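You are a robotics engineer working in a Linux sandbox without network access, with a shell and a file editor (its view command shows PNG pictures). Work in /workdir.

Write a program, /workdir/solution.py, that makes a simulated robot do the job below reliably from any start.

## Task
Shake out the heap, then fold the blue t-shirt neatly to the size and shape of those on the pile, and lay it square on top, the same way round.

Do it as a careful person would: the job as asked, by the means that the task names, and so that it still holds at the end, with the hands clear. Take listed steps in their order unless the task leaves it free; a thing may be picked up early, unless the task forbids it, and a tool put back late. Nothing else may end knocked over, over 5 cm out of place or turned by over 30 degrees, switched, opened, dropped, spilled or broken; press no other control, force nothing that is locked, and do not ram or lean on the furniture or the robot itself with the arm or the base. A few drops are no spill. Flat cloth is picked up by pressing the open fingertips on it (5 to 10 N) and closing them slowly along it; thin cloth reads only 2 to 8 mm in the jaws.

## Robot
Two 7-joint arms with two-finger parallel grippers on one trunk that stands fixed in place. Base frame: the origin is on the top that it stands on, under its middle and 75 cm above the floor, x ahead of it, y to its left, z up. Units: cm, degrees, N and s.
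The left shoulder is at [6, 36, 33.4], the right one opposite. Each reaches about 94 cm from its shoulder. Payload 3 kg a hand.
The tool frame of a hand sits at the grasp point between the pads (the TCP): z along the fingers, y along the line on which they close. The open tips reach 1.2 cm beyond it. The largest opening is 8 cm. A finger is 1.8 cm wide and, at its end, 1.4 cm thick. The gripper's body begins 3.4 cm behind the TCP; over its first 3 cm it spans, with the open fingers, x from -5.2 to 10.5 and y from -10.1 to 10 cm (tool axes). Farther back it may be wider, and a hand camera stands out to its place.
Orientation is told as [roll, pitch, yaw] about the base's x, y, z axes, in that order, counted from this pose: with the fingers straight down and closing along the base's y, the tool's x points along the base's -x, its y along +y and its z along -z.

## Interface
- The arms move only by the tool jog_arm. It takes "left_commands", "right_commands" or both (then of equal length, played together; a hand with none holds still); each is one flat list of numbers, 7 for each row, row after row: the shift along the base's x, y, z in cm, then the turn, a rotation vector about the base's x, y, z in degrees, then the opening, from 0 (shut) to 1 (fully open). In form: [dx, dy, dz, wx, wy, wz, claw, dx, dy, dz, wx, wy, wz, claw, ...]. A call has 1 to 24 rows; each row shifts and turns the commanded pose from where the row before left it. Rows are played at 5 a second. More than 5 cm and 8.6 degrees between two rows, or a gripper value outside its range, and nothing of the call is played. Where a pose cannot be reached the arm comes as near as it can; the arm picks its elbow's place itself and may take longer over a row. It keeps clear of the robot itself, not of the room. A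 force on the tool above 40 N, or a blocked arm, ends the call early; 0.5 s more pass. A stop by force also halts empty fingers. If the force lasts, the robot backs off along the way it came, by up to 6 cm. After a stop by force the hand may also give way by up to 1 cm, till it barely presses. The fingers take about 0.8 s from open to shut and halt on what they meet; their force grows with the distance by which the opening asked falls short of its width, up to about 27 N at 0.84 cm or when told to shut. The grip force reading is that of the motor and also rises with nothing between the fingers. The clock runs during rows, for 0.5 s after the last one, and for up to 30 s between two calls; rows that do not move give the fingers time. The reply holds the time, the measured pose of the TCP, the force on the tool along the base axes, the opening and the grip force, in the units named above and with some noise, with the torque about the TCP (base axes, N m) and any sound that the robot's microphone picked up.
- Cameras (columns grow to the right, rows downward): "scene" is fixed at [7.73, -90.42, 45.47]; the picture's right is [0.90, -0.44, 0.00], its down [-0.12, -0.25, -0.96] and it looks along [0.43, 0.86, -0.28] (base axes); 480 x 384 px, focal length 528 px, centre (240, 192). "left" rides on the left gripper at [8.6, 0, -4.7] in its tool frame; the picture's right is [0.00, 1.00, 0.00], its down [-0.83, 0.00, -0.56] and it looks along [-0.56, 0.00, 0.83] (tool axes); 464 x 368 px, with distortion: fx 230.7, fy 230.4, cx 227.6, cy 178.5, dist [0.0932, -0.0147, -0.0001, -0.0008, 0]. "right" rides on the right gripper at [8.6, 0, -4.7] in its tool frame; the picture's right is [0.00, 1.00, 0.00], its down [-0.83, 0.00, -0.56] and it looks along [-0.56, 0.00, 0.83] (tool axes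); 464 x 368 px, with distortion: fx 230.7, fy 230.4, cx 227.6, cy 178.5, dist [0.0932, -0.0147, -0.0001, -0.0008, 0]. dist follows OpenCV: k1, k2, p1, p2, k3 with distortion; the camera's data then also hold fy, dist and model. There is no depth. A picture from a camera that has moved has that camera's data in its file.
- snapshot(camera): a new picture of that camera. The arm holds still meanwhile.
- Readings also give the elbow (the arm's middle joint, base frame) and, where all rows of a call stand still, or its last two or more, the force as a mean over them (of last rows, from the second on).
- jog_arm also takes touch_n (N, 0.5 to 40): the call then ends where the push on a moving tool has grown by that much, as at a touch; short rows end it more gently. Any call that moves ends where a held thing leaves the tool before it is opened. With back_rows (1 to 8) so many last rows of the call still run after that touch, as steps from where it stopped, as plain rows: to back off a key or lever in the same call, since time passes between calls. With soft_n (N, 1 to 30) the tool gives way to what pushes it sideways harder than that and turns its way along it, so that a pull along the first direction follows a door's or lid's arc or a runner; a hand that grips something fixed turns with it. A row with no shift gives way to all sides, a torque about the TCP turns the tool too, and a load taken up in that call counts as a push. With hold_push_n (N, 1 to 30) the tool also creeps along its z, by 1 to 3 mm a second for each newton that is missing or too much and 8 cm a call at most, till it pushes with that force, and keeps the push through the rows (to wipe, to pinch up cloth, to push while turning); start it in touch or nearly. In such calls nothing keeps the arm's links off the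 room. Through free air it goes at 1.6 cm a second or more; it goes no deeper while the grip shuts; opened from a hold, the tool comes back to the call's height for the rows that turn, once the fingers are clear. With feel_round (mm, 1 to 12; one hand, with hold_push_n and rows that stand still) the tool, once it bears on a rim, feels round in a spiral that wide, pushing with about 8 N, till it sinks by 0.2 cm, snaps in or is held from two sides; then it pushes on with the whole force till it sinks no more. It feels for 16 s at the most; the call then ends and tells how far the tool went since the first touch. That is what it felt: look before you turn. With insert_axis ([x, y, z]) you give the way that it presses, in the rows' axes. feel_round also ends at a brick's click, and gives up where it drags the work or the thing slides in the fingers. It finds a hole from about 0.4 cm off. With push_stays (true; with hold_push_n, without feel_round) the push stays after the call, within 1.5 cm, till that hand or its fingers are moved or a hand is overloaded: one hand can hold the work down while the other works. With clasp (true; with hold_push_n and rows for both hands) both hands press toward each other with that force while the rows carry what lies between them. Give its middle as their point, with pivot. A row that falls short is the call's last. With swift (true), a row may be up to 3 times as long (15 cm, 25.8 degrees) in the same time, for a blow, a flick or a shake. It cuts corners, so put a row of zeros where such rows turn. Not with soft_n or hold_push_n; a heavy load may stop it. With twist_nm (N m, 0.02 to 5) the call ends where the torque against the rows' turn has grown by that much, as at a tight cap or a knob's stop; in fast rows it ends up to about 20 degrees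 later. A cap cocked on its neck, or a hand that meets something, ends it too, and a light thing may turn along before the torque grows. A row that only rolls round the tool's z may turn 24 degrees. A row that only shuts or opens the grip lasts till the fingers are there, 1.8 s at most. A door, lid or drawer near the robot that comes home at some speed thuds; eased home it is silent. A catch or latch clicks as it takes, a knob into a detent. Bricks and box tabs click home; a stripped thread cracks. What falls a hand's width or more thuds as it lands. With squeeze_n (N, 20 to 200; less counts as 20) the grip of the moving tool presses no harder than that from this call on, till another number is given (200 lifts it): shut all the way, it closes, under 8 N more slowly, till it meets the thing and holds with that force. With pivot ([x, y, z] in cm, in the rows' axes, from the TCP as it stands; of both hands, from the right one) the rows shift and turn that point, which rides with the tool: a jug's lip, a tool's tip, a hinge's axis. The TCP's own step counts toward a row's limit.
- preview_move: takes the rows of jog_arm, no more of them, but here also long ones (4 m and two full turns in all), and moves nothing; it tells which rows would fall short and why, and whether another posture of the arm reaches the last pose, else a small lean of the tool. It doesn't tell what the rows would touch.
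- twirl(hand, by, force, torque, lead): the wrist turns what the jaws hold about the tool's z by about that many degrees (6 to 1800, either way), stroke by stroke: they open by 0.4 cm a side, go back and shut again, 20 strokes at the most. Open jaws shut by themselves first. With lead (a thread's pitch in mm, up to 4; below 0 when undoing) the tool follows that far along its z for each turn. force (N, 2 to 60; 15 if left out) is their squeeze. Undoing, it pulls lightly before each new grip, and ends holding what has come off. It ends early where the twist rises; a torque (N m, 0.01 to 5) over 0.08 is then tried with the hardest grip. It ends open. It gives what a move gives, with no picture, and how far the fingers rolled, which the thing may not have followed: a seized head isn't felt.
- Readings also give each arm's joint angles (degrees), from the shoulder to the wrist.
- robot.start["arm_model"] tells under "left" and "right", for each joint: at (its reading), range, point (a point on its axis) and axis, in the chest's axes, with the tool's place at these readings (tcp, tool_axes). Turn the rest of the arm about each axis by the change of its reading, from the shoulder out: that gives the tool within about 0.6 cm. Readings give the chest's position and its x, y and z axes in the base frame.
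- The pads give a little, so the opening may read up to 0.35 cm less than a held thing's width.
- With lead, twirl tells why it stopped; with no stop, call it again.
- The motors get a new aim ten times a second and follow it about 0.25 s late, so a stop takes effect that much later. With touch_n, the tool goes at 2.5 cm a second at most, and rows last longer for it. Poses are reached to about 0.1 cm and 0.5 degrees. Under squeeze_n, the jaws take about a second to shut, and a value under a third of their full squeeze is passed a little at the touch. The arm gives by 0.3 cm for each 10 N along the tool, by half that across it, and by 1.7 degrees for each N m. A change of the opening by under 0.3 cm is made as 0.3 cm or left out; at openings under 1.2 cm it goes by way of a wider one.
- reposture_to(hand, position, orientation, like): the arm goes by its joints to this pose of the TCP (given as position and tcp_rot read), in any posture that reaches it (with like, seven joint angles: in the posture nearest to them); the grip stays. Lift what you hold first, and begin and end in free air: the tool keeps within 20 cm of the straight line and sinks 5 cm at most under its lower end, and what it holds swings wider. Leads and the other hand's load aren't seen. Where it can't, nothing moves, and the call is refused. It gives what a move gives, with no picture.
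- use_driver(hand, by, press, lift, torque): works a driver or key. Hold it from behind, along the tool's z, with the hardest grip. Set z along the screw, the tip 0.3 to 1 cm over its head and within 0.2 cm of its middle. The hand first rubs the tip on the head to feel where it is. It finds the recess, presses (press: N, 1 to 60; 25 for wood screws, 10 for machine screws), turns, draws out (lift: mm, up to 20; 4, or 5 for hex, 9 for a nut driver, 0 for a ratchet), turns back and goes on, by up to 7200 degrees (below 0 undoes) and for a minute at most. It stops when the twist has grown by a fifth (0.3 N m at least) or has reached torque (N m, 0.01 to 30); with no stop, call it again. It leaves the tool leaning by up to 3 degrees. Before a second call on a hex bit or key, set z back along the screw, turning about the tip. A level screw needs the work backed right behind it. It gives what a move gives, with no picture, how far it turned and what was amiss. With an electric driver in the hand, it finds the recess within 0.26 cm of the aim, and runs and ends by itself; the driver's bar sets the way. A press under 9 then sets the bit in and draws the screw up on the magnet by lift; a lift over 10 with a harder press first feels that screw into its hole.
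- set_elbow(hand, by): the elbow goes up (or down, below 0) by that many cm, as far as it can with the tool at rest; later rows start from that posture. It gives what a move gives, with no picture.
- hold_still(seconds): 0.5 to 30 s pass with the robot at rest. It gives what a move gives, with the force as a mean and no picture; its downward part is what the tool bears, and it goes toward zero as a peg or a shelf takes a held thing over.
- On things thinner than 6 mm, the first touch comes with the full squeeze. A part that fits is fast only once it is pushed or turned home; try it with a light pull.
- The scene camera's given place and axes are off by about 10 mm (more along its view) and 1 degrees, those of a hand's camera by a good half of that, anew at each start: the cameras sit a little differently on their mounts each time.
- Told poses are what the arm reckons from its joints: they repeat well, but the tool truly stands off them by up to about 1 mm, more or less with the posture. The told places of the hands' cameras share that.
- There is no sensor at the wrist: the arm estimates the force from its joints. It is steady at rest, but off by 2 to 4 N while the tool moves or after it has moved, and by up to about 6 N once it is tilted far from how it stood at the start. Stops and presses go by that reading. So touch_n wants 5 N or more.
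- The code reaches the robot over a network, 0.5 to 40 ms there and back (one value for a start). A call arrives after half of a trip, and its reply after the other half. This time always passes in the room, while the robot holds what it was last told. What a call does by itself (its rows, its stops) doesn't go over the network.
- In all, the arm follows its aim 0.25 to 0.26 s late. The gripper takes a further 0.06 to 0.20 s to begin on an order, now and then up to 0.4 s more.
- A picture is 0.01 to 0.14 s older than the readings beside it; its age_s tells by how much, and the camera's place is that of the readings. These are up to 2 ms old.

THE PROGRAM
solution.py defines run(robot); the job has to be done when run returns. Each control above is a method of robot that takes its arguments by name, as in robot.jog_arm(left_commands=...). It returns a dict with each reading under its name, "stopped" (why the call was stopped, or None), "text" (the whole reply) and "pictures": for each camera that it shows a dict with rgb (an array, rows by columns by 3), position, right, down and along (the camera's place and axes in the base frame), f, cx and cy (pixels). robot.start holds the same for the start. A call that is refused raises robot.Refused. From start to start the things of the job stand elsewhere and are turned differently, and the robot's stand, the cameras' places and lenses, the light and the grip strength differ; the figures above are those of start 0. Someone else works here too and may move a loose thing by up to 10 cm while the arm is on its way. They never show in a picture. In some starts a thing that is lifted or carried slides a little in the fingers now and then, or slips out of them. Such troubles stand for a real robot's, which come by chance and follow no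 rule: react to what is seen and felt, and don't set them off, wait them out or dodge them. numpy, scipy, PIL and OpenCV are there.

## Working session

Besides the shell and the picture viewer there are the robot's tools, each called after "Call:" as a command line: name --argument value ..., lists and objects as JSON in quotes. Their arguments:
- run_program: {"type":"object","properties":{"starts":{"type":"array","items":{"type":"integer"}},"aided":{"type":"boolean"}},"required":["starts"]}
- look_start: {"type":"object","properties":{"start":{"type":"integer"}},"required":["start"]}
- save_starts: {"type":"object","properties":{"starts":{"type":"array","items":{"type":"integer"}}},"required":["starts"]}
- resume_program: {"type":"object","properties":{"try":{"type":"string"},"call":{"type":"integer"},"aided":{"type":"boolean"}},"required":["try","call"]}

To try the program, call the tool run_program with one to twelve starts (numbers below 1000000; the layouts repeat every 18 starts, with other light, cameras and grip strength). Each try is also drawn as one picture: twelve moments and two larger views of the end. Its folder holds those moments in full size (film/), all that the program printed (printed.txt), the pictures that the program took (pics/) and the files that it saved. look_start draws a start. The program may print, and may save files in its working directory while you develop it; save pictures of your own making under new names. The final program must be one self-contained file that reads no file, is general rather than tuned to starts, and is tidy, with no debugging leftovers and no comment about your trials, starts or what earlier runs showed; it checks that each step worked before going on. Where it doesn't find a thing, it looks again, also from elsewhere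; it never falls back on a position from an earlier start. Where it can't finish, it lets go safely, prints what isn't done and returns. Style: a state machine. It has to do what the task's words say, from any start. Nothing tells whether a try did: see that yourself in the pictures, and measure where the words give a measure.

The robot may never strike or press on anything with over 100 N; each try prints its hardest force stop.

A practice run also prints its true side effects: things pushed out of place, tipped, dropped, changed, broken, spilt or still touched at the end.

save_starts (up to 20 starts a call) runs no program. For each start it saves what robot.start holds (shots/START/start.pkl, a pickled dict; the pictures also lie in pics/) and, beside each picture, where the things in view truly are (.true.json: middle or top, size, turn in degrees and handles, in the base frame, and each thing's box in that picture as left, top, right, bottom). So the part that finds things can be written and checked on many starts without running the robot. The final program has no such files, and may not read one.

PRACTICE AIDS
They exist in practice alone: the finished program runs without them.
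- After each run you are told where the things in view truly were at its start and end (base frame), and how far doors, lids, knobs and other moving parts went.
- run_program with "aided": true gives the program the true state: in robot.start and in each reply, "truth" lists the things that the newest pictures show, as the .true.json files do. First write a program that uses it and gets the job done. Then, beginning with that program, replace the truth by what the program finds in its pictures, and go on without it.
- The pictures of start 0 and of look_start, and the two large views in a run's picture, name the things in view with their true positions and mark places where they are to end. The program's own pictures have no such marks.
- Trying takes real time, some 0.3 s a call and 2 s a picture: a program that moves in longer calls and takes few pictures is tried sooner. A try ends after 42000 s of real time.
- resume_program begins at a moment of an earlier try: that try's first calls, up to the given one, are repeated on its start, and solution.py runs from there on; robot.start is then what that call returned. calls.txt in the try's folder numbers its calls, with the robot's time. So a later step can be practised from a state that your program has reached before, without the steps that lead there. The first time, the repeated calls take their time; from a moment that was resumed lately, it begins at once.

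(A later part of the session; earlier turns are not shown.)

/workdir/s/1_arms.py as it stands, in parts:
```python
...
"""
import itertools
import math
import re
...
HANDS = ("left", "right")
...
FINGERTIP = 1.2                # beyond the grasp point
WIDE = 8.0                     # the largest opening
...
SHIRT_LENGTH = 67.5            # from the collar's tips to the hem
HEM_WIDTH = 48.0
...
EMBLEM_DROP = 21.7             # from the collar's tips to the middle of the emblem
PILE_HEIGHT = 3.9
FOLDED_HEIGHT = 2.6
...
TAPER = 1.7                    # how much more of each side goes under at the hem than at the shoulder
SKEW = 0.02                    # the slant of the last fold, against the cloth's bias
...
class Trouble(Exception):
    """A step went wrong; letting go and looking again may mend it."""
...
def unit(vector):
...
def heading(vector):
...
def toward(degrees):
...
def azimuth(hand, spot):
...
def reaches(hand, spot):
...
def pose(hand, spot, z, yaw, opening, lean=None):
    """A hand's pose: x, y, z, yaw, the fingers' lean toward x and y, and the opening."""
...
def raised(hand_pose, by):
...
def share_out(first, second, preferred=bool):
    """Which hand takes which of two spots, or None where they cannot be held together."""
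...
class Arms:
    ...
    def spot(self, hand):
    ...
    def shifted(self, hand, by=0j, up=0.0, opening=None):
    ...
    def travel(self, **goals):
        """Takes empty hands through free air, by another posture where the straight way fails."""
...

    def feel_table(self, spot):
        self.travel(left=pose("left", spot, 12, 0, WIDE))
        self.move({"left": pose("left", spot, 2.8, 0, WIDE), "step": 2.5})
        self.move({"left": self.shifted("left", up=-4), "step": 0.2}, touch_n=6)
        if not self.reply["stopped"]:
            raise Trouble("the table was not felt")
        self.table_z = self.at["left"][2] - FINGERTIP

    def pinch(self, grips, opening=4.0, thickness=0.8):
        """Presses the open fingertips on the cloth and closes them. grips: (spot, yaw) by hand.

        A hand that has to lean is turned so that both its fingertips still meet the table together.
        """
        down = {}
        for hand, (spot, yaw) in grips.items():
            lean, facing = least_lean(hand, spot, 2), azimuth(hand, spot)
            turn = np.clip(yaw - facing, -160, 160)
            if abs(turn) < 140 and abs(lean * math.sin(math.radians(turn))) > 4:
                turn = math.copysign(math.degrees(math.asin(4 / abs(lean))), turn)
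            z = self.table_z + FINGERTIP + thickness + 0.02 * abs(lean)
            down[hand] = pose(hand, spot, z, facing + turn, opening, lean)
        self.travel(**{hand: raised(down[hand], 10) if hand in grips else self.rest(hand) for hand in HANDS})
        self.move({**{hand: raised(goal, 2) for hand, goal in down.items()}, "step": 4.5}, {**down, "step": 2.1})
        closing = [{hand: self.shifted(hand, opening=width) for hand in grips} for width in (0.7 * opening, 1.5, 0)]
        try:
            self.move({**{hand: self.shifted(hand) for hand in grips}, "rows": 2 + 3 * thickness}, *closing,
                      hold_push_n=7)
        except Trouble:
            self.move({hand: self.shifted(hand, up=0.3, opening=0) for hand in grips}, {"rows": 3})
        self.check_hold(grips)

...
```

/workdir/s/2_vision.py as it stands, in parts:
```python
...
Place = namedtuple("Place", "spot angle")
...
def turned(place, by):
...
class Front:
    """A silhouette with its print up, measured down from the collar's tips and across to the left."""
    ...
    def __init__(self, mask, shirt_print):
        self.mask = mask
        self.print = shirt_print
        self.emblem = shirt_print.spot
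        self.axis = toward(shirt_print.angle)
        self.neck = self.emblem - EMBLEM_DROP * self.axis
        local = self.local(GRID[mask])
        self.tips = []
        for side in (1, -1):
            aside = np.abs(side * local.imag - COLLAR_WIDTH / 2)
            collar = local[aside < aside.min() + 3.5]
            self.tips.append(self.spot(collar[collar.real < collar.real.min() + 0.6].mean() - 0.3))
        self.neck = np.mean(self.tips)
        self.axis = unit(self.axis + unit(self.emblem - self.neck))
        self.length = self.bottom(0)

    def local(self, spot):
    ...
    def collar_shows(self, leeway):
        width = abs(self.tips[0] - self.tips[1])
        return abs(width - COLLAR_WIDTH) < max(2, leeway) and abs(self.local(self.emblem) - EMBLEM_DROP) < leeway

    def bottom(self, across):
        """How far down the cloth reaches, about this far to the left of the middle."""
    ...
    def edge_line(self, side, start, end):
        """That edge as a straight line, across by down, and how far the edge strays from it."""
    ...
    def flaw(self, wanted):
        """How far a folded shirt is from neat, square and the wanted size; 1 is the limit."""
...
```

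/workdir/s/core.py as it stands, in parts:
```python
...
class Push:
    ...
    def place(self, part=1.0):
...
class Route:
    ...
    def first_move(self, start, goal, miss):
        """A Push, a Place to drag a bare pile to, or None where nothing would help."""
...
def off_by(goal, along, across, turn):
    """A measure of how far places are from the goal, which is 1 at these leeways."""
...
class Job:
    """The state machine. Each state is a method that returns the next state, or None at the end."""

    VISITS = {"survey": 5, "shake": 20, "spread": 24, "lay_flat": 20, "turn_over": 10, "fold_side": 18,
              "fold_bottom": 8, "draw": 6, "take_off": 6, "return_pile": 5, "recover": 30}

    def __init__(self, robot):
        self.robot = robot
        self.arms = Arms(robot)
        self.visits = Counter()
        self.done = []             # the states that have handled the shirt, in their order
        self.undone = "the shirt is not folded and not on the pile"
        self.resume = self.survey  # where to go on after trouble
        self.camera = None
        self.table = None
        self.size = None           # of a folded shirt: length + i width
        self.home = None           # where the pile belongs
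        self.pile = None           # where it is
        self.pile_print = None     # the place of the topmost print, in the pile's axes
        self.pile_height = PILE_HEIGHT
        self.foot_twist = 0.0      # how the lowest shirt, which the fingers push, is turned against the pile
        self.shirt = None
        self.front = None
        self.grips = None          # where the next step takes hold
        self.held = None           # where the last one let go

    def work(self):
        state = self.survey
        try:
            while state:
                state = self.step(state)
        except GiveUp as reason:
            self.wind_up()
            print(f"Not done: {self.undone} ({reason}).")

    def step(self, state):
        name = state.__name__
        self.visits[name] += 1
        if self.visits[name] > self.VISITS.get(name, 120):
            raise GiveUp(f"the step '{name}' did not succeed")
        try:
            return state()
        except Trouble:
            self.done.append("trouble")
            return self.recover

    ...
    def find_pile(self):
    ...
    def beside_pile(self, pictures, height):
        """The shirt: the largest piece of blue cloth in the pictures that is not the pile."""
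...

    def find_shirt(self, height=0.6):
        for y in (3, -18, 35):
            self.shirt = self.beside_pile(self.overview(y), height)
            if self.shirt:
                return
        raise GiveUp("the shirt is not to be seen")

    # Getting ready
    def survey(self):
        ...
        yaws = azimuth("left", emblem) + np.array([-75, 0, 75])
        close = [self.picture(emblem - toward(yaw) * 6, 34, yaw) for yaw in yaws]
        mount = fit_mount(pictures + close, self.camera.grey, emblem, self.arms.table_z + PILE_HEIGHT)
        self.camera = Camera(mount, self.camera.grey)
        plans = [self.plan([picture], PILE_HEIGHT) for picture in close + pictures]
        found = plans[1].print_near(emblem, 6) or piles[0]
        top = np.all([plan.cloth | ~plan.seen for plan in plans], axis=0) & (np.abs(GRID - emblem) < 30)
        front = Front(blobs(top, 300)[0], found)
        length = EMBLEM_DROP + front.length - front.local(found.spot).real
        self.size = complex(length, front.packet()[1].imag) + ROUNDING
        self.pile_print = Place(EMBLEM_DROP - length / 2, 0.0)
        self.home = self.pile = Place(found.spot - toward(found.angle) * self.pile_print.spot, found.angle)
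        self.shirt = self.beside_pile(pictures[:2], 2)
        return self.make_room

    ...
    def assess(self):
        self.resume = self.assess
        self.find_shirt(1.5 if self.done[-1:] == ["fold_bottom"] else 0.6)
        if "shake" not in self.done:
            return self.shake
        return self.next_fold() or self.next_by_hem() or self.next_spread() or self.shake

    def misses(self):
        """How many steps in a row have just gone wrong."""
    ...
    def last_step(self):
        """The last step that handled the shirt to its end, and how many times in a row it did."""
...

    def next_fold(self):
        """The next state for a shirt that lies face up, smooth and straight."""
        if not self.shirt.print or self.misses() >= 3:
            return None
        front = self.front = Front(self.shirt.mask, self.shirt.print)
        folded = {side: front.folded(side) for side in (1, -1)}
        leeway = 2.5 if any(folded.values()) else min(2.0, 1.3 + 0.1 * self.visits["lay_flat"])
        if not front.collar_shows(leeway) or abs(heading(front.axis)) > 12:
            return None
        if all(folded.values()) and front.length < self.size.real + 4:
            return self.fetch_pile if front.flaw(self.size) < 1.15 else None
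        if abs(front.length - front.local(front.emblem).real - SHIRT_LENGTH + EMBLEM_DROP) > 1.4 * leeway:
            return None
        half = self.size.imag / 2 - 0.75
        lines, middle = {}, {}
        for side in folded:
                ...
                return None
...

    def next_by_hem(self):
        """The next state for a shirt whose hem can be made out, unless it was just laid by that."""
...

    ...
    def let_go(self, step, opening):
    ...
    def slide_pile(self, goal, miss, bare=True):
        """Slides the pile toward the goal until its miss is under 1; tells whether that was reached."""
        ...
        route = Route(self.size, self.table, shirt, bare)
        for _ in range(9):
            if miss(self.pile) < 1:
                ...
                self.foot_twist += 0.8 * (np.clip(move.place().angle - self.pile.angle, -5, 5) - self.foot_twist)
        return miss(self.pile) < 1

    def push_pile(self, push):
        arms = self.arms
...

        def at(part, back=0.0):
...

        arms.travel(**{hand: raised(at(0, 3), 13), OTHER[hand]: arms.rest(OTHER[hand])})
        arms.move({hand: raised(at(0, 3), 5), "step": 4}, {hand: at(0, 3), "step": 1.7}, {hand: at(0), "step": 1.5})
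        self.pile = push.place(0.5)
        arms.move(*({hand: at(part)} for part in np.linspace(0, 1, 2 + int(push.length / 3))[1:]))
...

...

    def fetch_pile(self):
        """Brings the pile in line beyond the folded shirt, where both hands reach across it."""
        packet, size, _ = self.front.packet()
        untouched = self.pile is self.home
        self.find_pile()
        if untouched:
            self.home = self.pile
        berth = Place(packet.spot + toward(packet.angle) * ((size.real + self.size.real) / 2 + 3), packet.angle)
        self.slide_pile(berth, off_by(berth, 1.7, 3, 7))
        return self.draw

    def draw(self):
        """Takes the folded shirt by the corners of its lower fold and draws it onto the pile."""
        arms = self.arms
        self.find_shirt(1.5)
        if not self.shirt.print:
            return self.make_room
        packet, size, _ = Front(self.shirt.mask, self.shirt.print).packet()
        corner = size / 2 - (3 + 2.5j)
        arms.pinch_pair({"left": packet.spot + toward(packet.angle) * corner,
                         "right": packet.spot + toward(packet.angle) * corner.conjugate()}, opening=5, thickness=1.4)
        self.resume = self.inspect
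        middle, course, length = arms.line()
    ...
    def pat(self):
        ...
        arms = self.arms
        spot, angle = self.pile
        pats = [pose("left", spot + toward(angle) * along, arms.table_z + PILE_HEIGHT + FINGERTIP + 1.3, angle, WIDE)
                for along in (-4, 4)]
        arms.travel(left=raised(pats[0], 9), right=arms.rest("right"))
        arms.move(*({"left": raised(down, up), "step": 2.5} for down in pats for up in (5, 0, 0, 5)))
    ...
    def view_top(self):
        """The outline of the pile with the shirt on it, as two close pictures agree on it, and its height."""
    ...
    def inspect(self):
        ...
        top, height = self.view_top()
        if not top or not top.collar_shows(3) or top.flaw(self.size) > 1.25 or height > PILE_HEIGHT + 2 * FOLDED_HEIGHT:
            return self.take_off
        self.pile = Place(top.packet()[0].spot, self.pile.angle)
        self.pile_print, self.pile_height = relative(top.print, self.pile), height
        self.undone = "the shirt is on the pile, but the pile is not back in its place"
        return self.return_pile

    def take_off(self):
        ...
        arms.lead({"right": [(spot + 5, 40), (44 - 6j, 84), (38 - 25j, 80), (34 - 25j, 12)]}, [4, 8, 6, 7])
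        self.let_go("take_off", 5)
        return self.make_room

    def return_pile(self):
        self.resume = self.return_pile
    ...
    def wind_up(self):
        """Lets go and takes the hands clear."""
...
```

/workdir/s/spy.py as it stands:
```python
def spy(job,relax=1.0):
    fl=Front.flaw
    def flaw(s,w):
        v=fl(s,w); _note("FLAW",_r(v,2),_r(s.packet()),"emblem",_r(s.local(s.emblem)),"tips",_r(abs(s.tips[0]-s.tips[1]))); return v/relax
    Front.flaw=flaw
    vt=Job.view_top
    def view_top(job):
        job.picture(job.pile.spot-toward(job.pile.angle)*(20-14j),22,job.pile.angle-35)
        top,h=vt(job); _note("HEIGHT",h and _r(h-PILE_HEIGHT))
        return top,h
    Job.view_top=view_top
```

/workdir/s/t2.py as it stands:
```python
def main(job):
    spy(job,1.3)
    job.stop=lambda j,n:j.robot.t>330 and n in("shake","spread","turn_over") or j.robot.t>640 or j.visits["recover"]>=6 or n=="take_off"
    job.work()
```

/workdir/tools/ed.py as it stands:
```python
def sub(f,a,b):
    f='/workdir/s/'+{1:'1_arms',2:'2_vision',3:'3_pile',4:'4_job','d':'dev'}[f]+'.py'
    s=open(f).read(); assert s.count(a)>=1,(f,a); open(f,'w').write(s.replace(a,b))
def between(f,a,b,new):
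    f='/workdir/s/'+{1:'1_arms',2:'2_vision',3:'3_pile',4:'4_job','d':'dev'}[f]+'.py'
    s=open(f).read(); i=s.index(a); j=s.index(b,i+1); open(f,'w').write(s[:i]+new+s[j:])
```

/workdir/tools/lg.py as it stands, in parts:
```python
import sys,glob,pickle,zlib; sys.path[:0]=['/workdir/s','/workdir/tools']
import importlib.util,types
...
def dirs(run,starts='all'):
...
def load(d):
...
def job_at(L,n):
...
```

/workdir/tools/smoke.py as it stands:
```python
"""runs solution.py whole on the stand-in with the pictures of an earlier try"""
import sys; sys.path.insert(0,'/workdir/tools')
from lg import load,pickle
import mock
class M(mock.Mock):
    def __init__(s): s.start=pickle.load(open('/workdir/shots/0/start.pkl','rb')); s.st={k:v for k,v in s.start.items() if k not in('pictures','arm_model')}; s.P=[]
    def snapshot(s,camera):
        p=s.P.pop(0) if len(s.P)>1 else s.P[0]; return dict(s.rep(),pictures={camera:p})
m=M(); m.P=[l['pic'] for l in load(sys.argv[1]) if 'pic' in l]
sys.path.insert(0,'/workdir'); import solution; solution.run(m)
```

View /workdir/view/a.png

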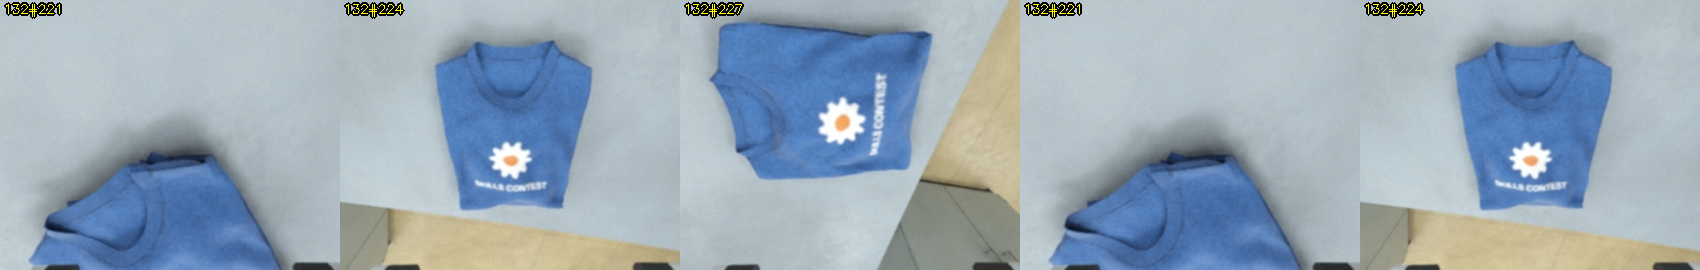

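```bash
cd /workdir && cat > tools/tips.py <<'E'
import sys; sys.path.insert(0,'/workdir/tools')
from lg import *
from multiprocessing import Pool
def one(d):
    L=load(d); E=[l for l in L if 'enter' in l]; pics=[l for l in L if 'pic' in l]; o=d[1:3]+'.'+d[9:]
    for e,nx in zip(E,E[1:]):
        j=job_at(L,e['n']); P=[p['pic'] for p in pics if e['n']<p['n']<=nx['n']]
        if e['enter']=='assess' and j.done and j.done[-1] in('lay_flat','fold_side','fold_bottom'):
            j.size=37.2+28.6j
            s=j.shirt=j.beside_pile(P[:2],1.5 if j.done[-1]=='fold_bottom' else .6)
            if s and s.print:
                t=Front(s.mask,s.print); n=j.next_fold(); was=nx['enter'] in('fold_side','fold_bottom','fetch_pile')
                o+=' %s%s:%.1f/%.1f'%(j.done[-1][5],{(1,1):'',(0,0):'x',(1,0):'NEW',(0,1):'LOST'}[bool(n),was],abs(t.tips[0]-t.tips[1]),t.local(t.emblem).real)
        if e['enter']=='inspect':
            P=P[-2:]; j.picture=lambda *a:P.pop(0); t,h=j.view_top()
            if t: o+=' P:%.1f/%.1f f%.2f'%(abs(t.tips[0]-t.tips[1]),t.local(t.emblem).real,t.flaw(37.2+28.6j))
    return o
for o in Pool(6).imap(one,[d for r in sys.argv[1:] for d in dirs(r)]): print(o)
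E
python3 tools/tips.py 029 031 032 033; cat > /tmp/e.py <<'E'
import sys; sys.path.insert(0,'/workdir/tools')
from ed import *
sub(2,"""            self.tips.append(self.spot(collar[collar.real < collar.real.min() + 0.6].mean() - 0.3))
""","""            depth = collar.real - 0.2 * side * collar.imag
            self.tips.append(self.spot(collar[depth < depth.min() + 0.6].mean() - 0.3))
""")
between(4,"        spot, angle = self.pile\n        pats","        arms.travel(left=raised(pats[0]","""        spots = self.pile.spot + toward(self.pile.angle) * np.array([-3, 4, 11])
        z = arms.table_z + PILE_HEIGHT + FOLDED_HEIGHT / 2 + FINGERTIP
        pats = [pose("left", spot, z, azimuth("left", spot), WIDE) for spot in spots]
""")
E
python3 /tmp/e.py; echo; python3 tools/tips.py 029 031 032 033
```

```text
29.90 lx:14.7/19.7 lLOST:13.9/19.9 s:13.6/20.2 s:14.6/20.2 bx:14.2/19.3
29.92 lx:12.8/14.9 lx:14.4/18.9
29.96

29.90 lx:15.0/19.8 lLOST:14.7/19.9 s:13.9/20.2 s:14.9/20.2 bx:14.6/19.3
29.92 lx:16.4/14.5 lx:15.2/18.9
29.96multiprocessing.pool.RemoteTraceback: 
"""
Traceback (most recent call last):
  File "/workdir/tools/tips.py", line 15, in one
    P=P[-2:]; j.picture=lambda *a:P.pop(0); t,h=j.view_top()
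                                                ~~~~~~~~~~^^
  File "/workdir/s/coredev.py", line 1260, in view_top
    pictures = [self.picture(spot - 14 * toward(angle), 48, angle), self.picture(spot + 10j, 46, -90)]
                                                                    ~~~~~~~~~~~~^^^^^^^^^^^^^^^^^^^^^
  File "/workdir/tools/tips.py", line 15, in <lambda>
    P=P[-2:]; j.picture=lambda *a:P.pop(0); t,h=j.view_top()
                                  ~~~~~^^^
IndexError: pop from empty list
"""

The above exception was the direct cause of the following exception:

Traceback (most recent call last):
  File "/workdir/tools/tips.py", line 18, in <module>
    for o in Pool(6).imap(one,[d for r in sys.argv[1:] for d in dirs(r)]): print(o)
             ~~~~~~~~~~~~^^^^^^^^^^^^^^^^^^^^^^^^^^^^^^^^^^^^^^^^^^^^^^^^
IndexError: pop from empty list
multiprocessing.pool.RemoteTraceback: 
"""
Traceback (most recent call last):
  File "/workdir/tools/tips.py", line 15, in one
    P=P[-2:]; j.picture=lambda *a:P.pop(0); t,h=j.view_top()
                                                ~~~~~~~~~~^^
  File "/workdir/s/coredev.py", line 1261, in view_top
    pictures = [self.picture(spot - 14 * toward(angle), 48, angle), self.picture(spot + 10j, 46, -90)]
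                                                                    ~~~~~~~~~~~~^^^^^^^^^^^^^^^^^^^^^
  File "/workdir/tools/tips.py", line 15, in <lambda>
    P=P[-2:]; j.picture=lambda *a:P.pop(0); t,h=j.view_top()
                                  ~~~~~^^^
IndexError: pop from empty list
"""

The above exception was the direct cause of the following exception:

Traceback (most recent call last):
  File "/workdir/tools/tips.py", line 18, in <module>
    for o in Pool(6).imap(one,[d for r in sys.argv[1:] for d in dirs(r)]): print(o)
             ~~~~~~~~~~~~^^^^^^^^^^^^^^^^^^^^^^^^^^^^^^^^^^^^^^^^^^^^^^^^
IndexError: pop from empty list
```

```bash
cd /workdir && python3 tools/tips.py 031 032 033
```

```text
31.109 lx:15.3/21.9 l:14.9/21.6 s:14.4/21.7 s:13.8/21.7 b:15.2/19.7 P:15.3/21.3 f0.72
31.111 l:15.3/22.1 s:15.2/22.1 s:15.3/22.1 b:15.1/21.4 P:14.7/21.7 f0.94
31.112 lx:15.0/19.7 l:14.9/21.5 s:14.1/21.6 s:14.9/21.7 b:14.8/20.5 P:15.2/21.2 f0.53
31.120
31.123 lx:14.5/18.2 l:14.9/21.9 s:15.2/22.1 s:14.7/22.4 b:14.9/21.0 P:14.5/22.0 f0.96
31.125 lx:15.3/20.5 l:15.3/22.0 s:14.6/22.0 s:15.2/22.0 b:14.9/19.9 P:15.2/21.6 f0.84
32.126
32.128 l:15.3/21.9 s:15.3/22.2 s:14.7/22.0 b:14.8/20.5 P:14.2/21.9 f1.18
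32.132 l:15.2/21.9 s:14.9/22.2 s:14.2/21.9 b:13.8/21.0 P:12.0/21.9 f0.83
32.134
32.135 lx:15.7/20.9 l:14.9/21.5 s:15.3/22.1 s:13.8/21.7 b:15.1/21.0 P:14.2/22.1 f1.22
32.137 l:15.0/21.9 s:15.2/22.1 s:14.9/22.0 b:14.9/20.6 P:15.3/21.7 f0.90
33.132 s:14.2/21.9 b:14.2/20.9 P:12.6/21.7 f0.63
```

```bash
cd /workdir && cat > /tmp/e.py <<'E'
import sys; sys.path.insert(0,'/workdir/tools')
from ed import *
sub(1,"import itertools\n","import contextlib\nimport itertools\n")
sub(1,"""{hand: raised(goal, 2) for hand, goal in down.items()}, "step": 4.5}, {**down, "step": 2.1})""","""{hand: raised(goal, 4) for hand, goal in down.items()}, "step": 4.5}, {**down, "step": 1.05})""")
sub(1,"""        self.travel(left=pose("left", spot, 12, 0, WIDE))
        self.move({"left": pose("left", spot, 2.8, 0, WIDE), "step": 2.5})
        self.move({"left": self.shifted("left", up=-4), "step": 0.2}, touch_n=6)
        if not self.reply["stopped"]:
""","""        self.travel(left=pose("left", spot, 12, 0, WIDE))
        self.move({"left": pose("left", spot, 2.8, 0, WIDE), "step": 2.5})
        if not self.touches({"left": self.shifted("left", up=-4), "step": 0.2}, 6):
""")
sub(1,"    def feel_table(","""    def touches(self, leg, force):
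        \"\"\"Goes along a leg until a hand meets something; tells whether one did.\"\"\"
        self.move(leg, touch_n=force)
        return bool(self.reply["stopped"])

    def feel_table(""")
# Front
sub(2,"""        self.emblem = shirt_print.spot
        self.axis = toward(shirt_print.angle)
        self.neck = self.emblem - EMBLEM_DROP * self.axis
""","""        self.axis = toward(shirt_print.angle)
        self.neck = shirt_print.spot - EMBLEM_DROP * self.axis
""")
sub(2,"""        self.axis = unit(self.axis + unit(self.emblem - self.neck))
        self.length = self.bottom(0)
""","""        self.axis = unit(self.axis + unit(shirt_print.spot - self.neck))
        self.length = self.bottom(0)
        self.emblem = self.local(shirt_print.spot)
""")
sub(2,"abs(self.local(self.emblem) - EMBLEM_DROP)","abs(self.emblem - EMBLEM_DROP)")
sub(4,"front.length - front.local(found.spot).real","front.length - front.emblem.real")
between(4,"    def next_fold(self):","    def next_by_hem",'''    def is_folded(self):
        front = self.front
        return front and self.misses() < 3 and front.collar_shows(3.2) and front.flaw(self.size) < 1.15

    def next_fold(self):
        """The next state for a shirt that lies face up, smooth and straight."""
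        front = self.front
        if not front or self.misses() >= 3:
            return None
        folded = {side: front.folded(side) for side in (1, -1)}
        leeway = 2.5 if any(folded.values()) else min(2.0, 1.3 + 0.1 * self.visits["lay_flat"])
        if (not front.collar_shows(leeway) or abs(heading(front.axis)) > 12
                or abs(front.length - front.emblem.real - SHIRT_LENGTH + EMBLEM_DROP) > 1.4 * leeway):
            return None
        half = self.size.imag / 2 - FOLD_BULGE
        lines, middles = {}, {}
        for side in folded:
            lines[side], stray = front.edge_line(side, 7 if folded[side] else 36, front.length - 4)
            middles[side] = lines[side](front.length) - side * (half - TAPER if folded[side] else HEM_WIDTH / 2)
            if stray > 0.8 * leeway:
                return None
        middle = (middles[1] + middles[-1]) / 2
        if max(abs(middles[1] - middles[-1]), abs(middle)) > 1.6 * leeway:
            return None

        if all(folded.values()):
            level = self.size.real + 0.4
            slope = (lines[1][1] + lines[-1][1]) / 2 + SKEW
            self.grips = share_out(*(front.spot(complex(level - side * slope * half, lines[side](level) - side * 2))
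                                     for side in folded))
            return self.fold_bottom if self.grips else None

        side = min((side for side in folded if not folded[side]), key=lambda side: side * front.neck.imag)
        at_shoulder = side * half + ((lines[-side](6) + side * half) / 2 if folded[-side] else 0)
        at_hem = side * (half - TAPER) + (middles[-side] if folded[-side] else middle)
        far, near = HANDS[::side]
        self.grips = {far: front.spot(complex(front.bottom(at_hem) - 3, at_hem)),
                      near: front.spot(complex(6, at_shoulder))}
        return self.fold_side if abs(self.grips[near].imag) < 18.5 and reaches(far, self.grips[far]) else None

''')
sub(1,"TAPER = ","FOLD_BULGE = 0.75              # how far a side's fold ends up beyond the line that was held\nTAPER = ")
sub(4,"""            if self.shirt:
                return
""","""            if self.shirt:
                self.front = self.shirt.print and Front(self.shirt.mask, self.shirt.print)
                return
""")
sub(4,"""        self.find_shirt(1.5 if self.done[-1:] == ["fold_bottom"] else 0.6)
        if "shake" not in self.done:
            return self.shake
""","""        self.find_shirt()
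        if "shake" not in self.done:
            return self.shake
        if self.is_folded():
            return self.fetch_pile
""")
sub(4,"""    def find_shirt(self, height=0.6):
""","""    def find_shirt(self):
        height = 1.5 if self.last_step()[0] == "fold_bottom" else 0.6
""")
between(4,"        for _ in range(9):","        return miss(self.pile) < 1\n\n    def push_pile",'''        for _ in range(14):
            if miss(self.pile) < 1:
                break
            move = route.first_move(turned(self.pile, self.foot_twist), turned(goal, self.foot_twist),
                                    lambda foot: miss(turned(foot, -self.foot_twist)))
            if move is None:
                break
            pushing = isinstance(move, Push)
            with contextlib.suppress(Trouble):
                (self.push_pile if pushing else self.drag_pile)(move)
            self.find_pile()
            if pushing and move.length > 5 and abs(move.place().spot - self.pile.spot) < 3:
                self.foot_twist += 0.8 * (np.clip(move.place().angle - self.pile.angle, -5, 5) - self.foot_twist)
''')
sub(4,"""        arms.move({hand: raised(at(0, 3), 5), "step": 4}, {hand: at(0, 3), "step": 1.7}, {hand: at(0), "step": 1.5})
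""","""        arms.move({hand: raised(at(0, 3), 6), "step": 3.5})
        if arms.touches({hand: raised(at(0, 3), 1), "step": 1}, 12):
            raise Trouble("something is under the fingers")
        arms.move({hand: at(0, 3)}, {hand: at(0), "step": 1.5})
""")
between(4,"    def fetch_pile(self):","        corner = size / 2",'''    def fetch_pile(self):
        """Brings the pile in line beyond the folded shirt, where both hands reach across it."""
        self.resume = self.fetch_pile
        packet, size, _ = self.front.packet()
        untouched = self.pile is self.home
        self.find_pile()
        if untouched:
            self.home = self.pile
        berth = Place(packet.spot + toward(packet.angle) * ((size.real + self.size.real) / 2 + 3), packet.angle)
        miss = off_by(berth, 1.7, 3, 7)
        self.slide_pile(berth, miss)
        return self.draw if miss(self.pile) < 2 else self.fetch_pile

    def draw(self):
        """Takes the folded shirt by the corners of its lower fold and draws it onto the pile."""
        arms = self.arms
        self.resume = self.draw
        self.find_shirt()
        if not self.is_folded():
            return self.make_room
        packet, size, _ = self.front.packet()
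''')
sub(4,"    def is_folded(self):","    def is_folded(self, limit):")
sub(4,"front.flaw(self.size) < 1.15\n","front.flaw(self.size) < limit\n")
sub(4,"        if self.is_folded():","        if self.is_folded(1.15):")
sub(4,"        if not self.is_folded():","        if not self.is_folded(1.6):")
sub(4,"""        if not top or not top.collar_shows(3) or top.flaw(self.size) > 1.25 or height > PILE_HEIGHT + 2 * FOLDED_HEIGHT:
            return self.take_off
""","""        if not top or not top.collar_shows(3.2):
            return self.take_off
        hollow = (height - PILE_HEIGHT) / (2 * FOLDED_HEIGHT)
        if max(top.flaw(self.size), hollow) > min(1.25, 0.95 + 0.1 * self.done.count("draw")):
            return self.take_off
""")
sub(4,"""        self.let_go("take_off", 5)
""","""        self.let_go("take_off", 5)
        self.resume = self.make_room
        self.find_pile()
""")
sub(4,'''"fold_bottom": 8, "draw": 6, "take_off": 6, "return_pile": 5, "recover": 30}''','''"fold_bottom": 8, "fetch_pile": 10, "draw": 10, "take_off": 8, "return_pile": 5, "recover": 30}''')
between(4,"        except GiveUp as reason:","    def step(",'''        except GiveUp as reason:
            self.wind_up()
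            astray = self.home and abs(self.pile.spot - self.home.spot) > 2.3
            undone = [self.undone, astray and "the pile is not back in its place"]
            print(f"Not done: {' and '.join(filter(None, undone)) or 'the last check'} ({reason}).")

''')
sub(4,'''        self.undone = "the shirt is on the pile, but the pile is not back in its place"\n''','''        self.undone = None\n''')
sub(4,'''"the shirt is not folded and not on the pile"''','''"the shirt does not lie folded on the pile"''')
E
python3 /tmp/e.py; sed -i 's/_r(s.local(s.emblem))/_r(s.emblem)/' s/spy.py; sed -i 's/t.local(t.emblem)/t.emblem/g; s/t=Front(s.mask,s.print); n=j.next_fold()/t=j.front=Front(s.mask,s.print); n=j.is_folded(1.15) or j.next_fold()/' tools/tips.py; python3 tools/tips.py 031 032 033; python3 tools/mk.py spy.py t2.py; cd /tmp; rm -f notes.txt; for s in 032_start137 031_start125 032_start135; do python3 /workdir/tools/smoke.py $s; done;  python3 /workdir/tools/dry.py 032_start135; awk 'length>120{print FILENAME": "FNR": "length}' /workdir/s/[1-4]_*.py
```

```text
31.109 lx:15.3/21.9 l:14.9/21.6 s:14.4/21.7 s:13.8/21.7 b:15.2/19.7 P:15.3/21.3 f0.72
31.111 l:15.3/22.1 s:15.2/22.1 s:15.3/22.1 b:15.1/21.4 P:14.7/21.7 f0.94
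31.112 lx:15.0/19.7 l:14.9/21.5 s:14.1/21.6 s:14.9/21.7 b:14.8/20.5 P:15.2/21.2 f0.53
31.120
31.123 lx:14.5/18.2 l:14.9/21.9 s:15.2/22.1 s:14.7/22.4 b:14.9/21.0 P:14.5/22.0 f0.96
31.125 lx:15.3/20.5 l:15.3/22.0 s:14.6/22.0 s:15.2/22.0 b:14.9/19.9 P:15.2/21.6 f0.84
32.126
32.128 l:15.3/21.9 s:15.3/22.2 s:14.7/22.0 b:14.8/20.5 P:14.2/21.9 f1.18
32.132 l:15.2/21.9 s:14.9/22.2 s:14.2/21.9 b:13.8/21.0 P:12.0/21.9 f0.83
32.134
32.135 lx:15.7/20.9 l:14.9/21.5 s:15.3/22.1 s:13.8/21.7 b:15.1/21.0 P:14.2/22.1 f1.22
32.137 l:15.0/21.9 s:15.2/22.1 s:14.9/22.0 b:14.9/20.6 P:15.3/21.7 f0.90
33.132 s:14.2/21.9 b:14.2/20.9 P:12.6/21.7 f0.63
t=309 loosen shake spread spread lay_flat fold_side fold_side fold_bottom draw
t=318 loosen shake spread turn_over lay_flat spread lay_flat fold_side fold_side fold_bottom draw
Not done: the pile is not back in its place (the pile is not to be seen).
t=415 loosen shake spread turn_over shake spread lay_flat lay_flat spread lay_flat fold_side fold_side fold_bottom draw
survey > make_room; make_room > assess; recover > survey; make_room > assess; assess > shake; shake > assess; assess > shake; shake > assess; assess > spread; spread > assess; recover > survey; assess > spread; spread > assess; assess > spread; spread > assess; recover > survey; assess > spread; spread > assess; assess > lay_flat; lay_flat > assess; assess > lay_flat; lay_flat > assess; assess > spread; spread > assess; assess > lay_flat; lay_flat > assess; assess > fold_side; fold_side > assess; assess > fold_side; fold_side > assess; assess > fold_bottom; fold_bottom > assess; assess > fetch_pile; fetch_pile > draw; recover > survey; assess > fetch_pile; fetch_pile > draw; draw > pat; inspect > take_off; take_off > make_room; make_room > assess; assess > shake; shake > assess; take_off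 > make_room; /workdir/s/2_vision.py: 209: 121
/workdir/s/3_pile.py: 90: 126
/workdir/s/3_pile.py: 125: 124
```

```bash
cd /workdir && ls && wc -l s/*.py solution.py && cat s/t2.py && cat s/spy.py && cat s/dev.py && cat tools/mk.py
```

```text
__pycache__
pics
runs
s
shots
solution.py
src
start0
tools
view
   366 s/1_arms.py
   324 s/2_vision.py
   134 s/3_pile.py
   539 s/4_job.py
  1363 s/core.py
  1444 s/coredev.py
    81 s/dev.py
    11 s/spy.py
    22 s/t1.py
     4 s/t2.py
     8 s/t3.py
  1459 solution.py
  5755 total
def main(job):
    spy(job,1.3)
    job.stop=lambda j,n:j.robot.t>330 and n in("shake","spread","turn_over") or j.robot.t>640 or j.visits["recover"]>=6 or n=="take_off"
    job.work()
def spy(job,relax=1.0):
    fl=Front.flaw
    def flaw(s,w):
        v=fl(s,w); _note("FLAW",_r(v,2),_r(s.packet()),"emblem",_r(s.emblem),"tips",_r(abs(s.tips[0]-s.tips[1]))); return v/relax
    Front.flaw=flaw
    vt=Job.view_top
    def view_top(job):
        job.picture(job.pile.spot-toward(job.pile.angle)*(20-14j),22,job.pile.angle-35)
        top,h=vt(job); _note("HEIGHT",h and _r(h-PILE_HEIGHT))
        return top,h
    Job.view_top=view_top


# ======== development wrapper
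import pickle, time, traceback, base64, zlib
def _note(*s):
    with open("notes.txt", "a") as f: print(*s, file=f)
def _r(v, n=1):
    if isinstance(v, dict): return {k: _r(x, n) for k, x in v.items()}
    if isinstance(v, (tuple, list, np.ndarray)) and np.ndim(v) != 0 if not isinstance(v, (tuple, list)) else True: return [_r(x, n) for x in v]
    if isinstance(v, (complex, np.complexfloating)): return (round(float(v.real), n), round(float(v.imag), n))
    if isinstance(v, (float, np.floating, np.ndarray)): return round(float(v), n) if n else int(round(float(v)))
    return v
class Spy:
    def __init__(s, robot, n0=0):
        s.r = robot; s.start = robot.start; s.Refused = robot.Refused; s.n = n0; s.log = []; s.t = robot.start["time_s"]; s.state = ""; s.truth = None
    def __getattr__(s, name):
        def call(**kw):
            t1 = time.time()
            try: rep = getattr(s.r, name)(**kw)
            except s.Refused as e:
                s.n += 1; _note("  #%d %s REFUSED %s" % (s.n, name, str(e)[:200])); raise
            s.n += 1
            if name == "snapshot":
                pic = dict(rep["pictures"][kw["camera"]]); pic["rgb"] = cv2.imencode(".png", pic["rgb"])[1]
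                s.log.append(dict(n=s.n, state=s.state, cam=kw["camera"], pic=pic, truth=rep.get("truth")))
                s.truth = rep.get("truth"); o = ""
                for t in s.truth or []:
                    if t["name"] == "blue t-shirt": o += " shirt %s" % [t.get(k) for k in ("own_corners", "neck", "lies_open", "top_z")]
                    elif t["name"].startswith("folded"): o += " slab %s %s" % (t["centre"], t["yaw"])
                _note("  #%d snap%s" % (s.n, o.replace(", ", ",")))
            elif "time_s" in rep and name != "hold_still":
                hs = [h for h in HANDS if h + "_commands" in kw or kw.get("hand") == h]
                rows = max([len(kw.get(h + "_commands", [])) // 7 for h in HANDS])
                txt = rep.get("text", ""); i = txt.find("short")
                _note(("  #%d %s n=%d%s dt=%.1f t=%.0f re=%.0f " % (s.n, name[:3], rows, "".join(k[0].upper() for k in kw if k in ("swift", "hold_push_n", "touch_n")), rep["time_s"] - s.t, rep["time_s"], time.time() - t1) + " ".join(
                    "%s%s%s F=%s o=%.2f q=%s" % (h[0], _r(rep[h + "_position"]), _r(rep[h + "_tcp_rot"], 0), _r(rep[h + "_force"], 0), rep[h + "_opening"], _r(rep[h + "_joint angles"], 0)) for h in hs)).replace(", ", ",") + (" STOP " + rep["stopped"][:110] if rep["stopped"] else "") + (" SHORT " + txt[max(0, i - 80):i + 160].replace("\n", " ") if i >= 0 else ""))
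                s.t = rep["time_s"]
            return rep
        return call
class Halt(Exception): pass
class Dev(Job):
    stop = staticmethod(lambda job, name: False)
    def memory(s):
        m = {k: v for k, v in s.__dict__.items() if k not in ("robot", "arms", "shirt", "front", "resume", "stop", "home", "pile", "pile_print", "camera")}
        m.update(camera=s.camera and tuple(s.camera), table_z=s.arms.table_z, places={k: getattr(s, k) and tuple(getattr(s, k)) for k in ("home", "pile", "pile_print")}, same=s.home is s.pile)
        return zlib.compress(pickle.dumps(m))
    def recall(s, blob):
        m = pickle.loads(zlib.decompress(blob)); s.arms.table_z = m.pop("table_z")
        for k, v in m.pop("places").items(): setattr(s, k, v and Place(*v))
        m["camera"] = m.get("camera") and Camera(*m["camera"])
        if m.pop("same"): s.home = s.pile
        s.__dict__.update(m)
    def step(s, state):
        name = s.robot.state = state.__name__
        _note("STATE %s after #%d t=%.0f grips=%s pile=%s" % (name, s.robot.n, s.robot.t, _r(s.grips) if name not in ("assess", "recover") else "", _r(s.pile)))
        s.robot.log.append(dict(n=s.robot.n, enter=name, memory=s.memory()))
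        if s.stop(s, name): raise Halt()
        def spied():
            try: return state()
            except Trouble as e:
                _note("TROUBLE", name, str(e)[:150]); raise
        spied.__name__ = name
        return Job.step(s, spied)
    def push_pile(s, p):
        _note("PUSH", _r(s.pile), "->", _r(p.place(1)), "off %.1f" % p.offset); Job.push_pile(s, p)
    def drag_pile(s, p):
        _note("DRAG", _r(s.pile), "->", _r(p)); Job.drag_pile(s, p)
    def go(s, state):
        while state: state = s.step(state)
MEMORY = None; CALL0 = 0
def main(job): job.work()
def run(robot):
    spy = Spy(robot, CALL0); job = Dev(spy)
    if MEMORY: job.recall(base64.b64decode(MEMORY))
    try: main(job)
    except Halt: pass
    except Exception:
        _note(traceback.format_exc()); print("EXCEPTION", traceback.format_exc()[-200:])
    finally:
        _note("END t=%.0f home=%s pile=%s size=%s zt=%.2f mount=%s" % (spy.t, _r(job.home), _r(job.pile), _r(job.size), job.arms.table_z, _r(job.camera, 2)))
        print("t=%.0f" % spy.t, " ".join(job.done)); pickle.dump(spy.log, open("log.pkl", "wb"))
#!/usr/bin/env python3
"""mk.py [test.py] [run_dir:call]  -> solution.py ; 'final' builds without wrapper"""
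import sys,pickle,base64,glob
src=''.join(open(f).read() for f in sorted(glob.glob('/workdir/s/[1-9]_*.py')))
open('/workdir/s/core.py','w').write(src)
a=sys.argv[1:]
if a!=['final']:
    src+=open('/workdir/s/dev.py').read()
    open('/workdir/s/coredev.py','w').write(src)
    for x in a:
        if ':' in x:
            d,n=x.split(':'); L=pickle.load(open(f'/workdir/runs/{d}/log.pkl','rb'))
            e=[l for l in L if 'enter' in l and l['n']<=int(n)][-1]; print('memory of',e['enter'],e['n'])
            src+=f"MEMORY={base64.b64encode(e['memory'])!r}; CALL0={n}\n"
        else: src+=open('/workdir/s/'+x).read()
open('/workdir/solution.py','w').write(src)
```

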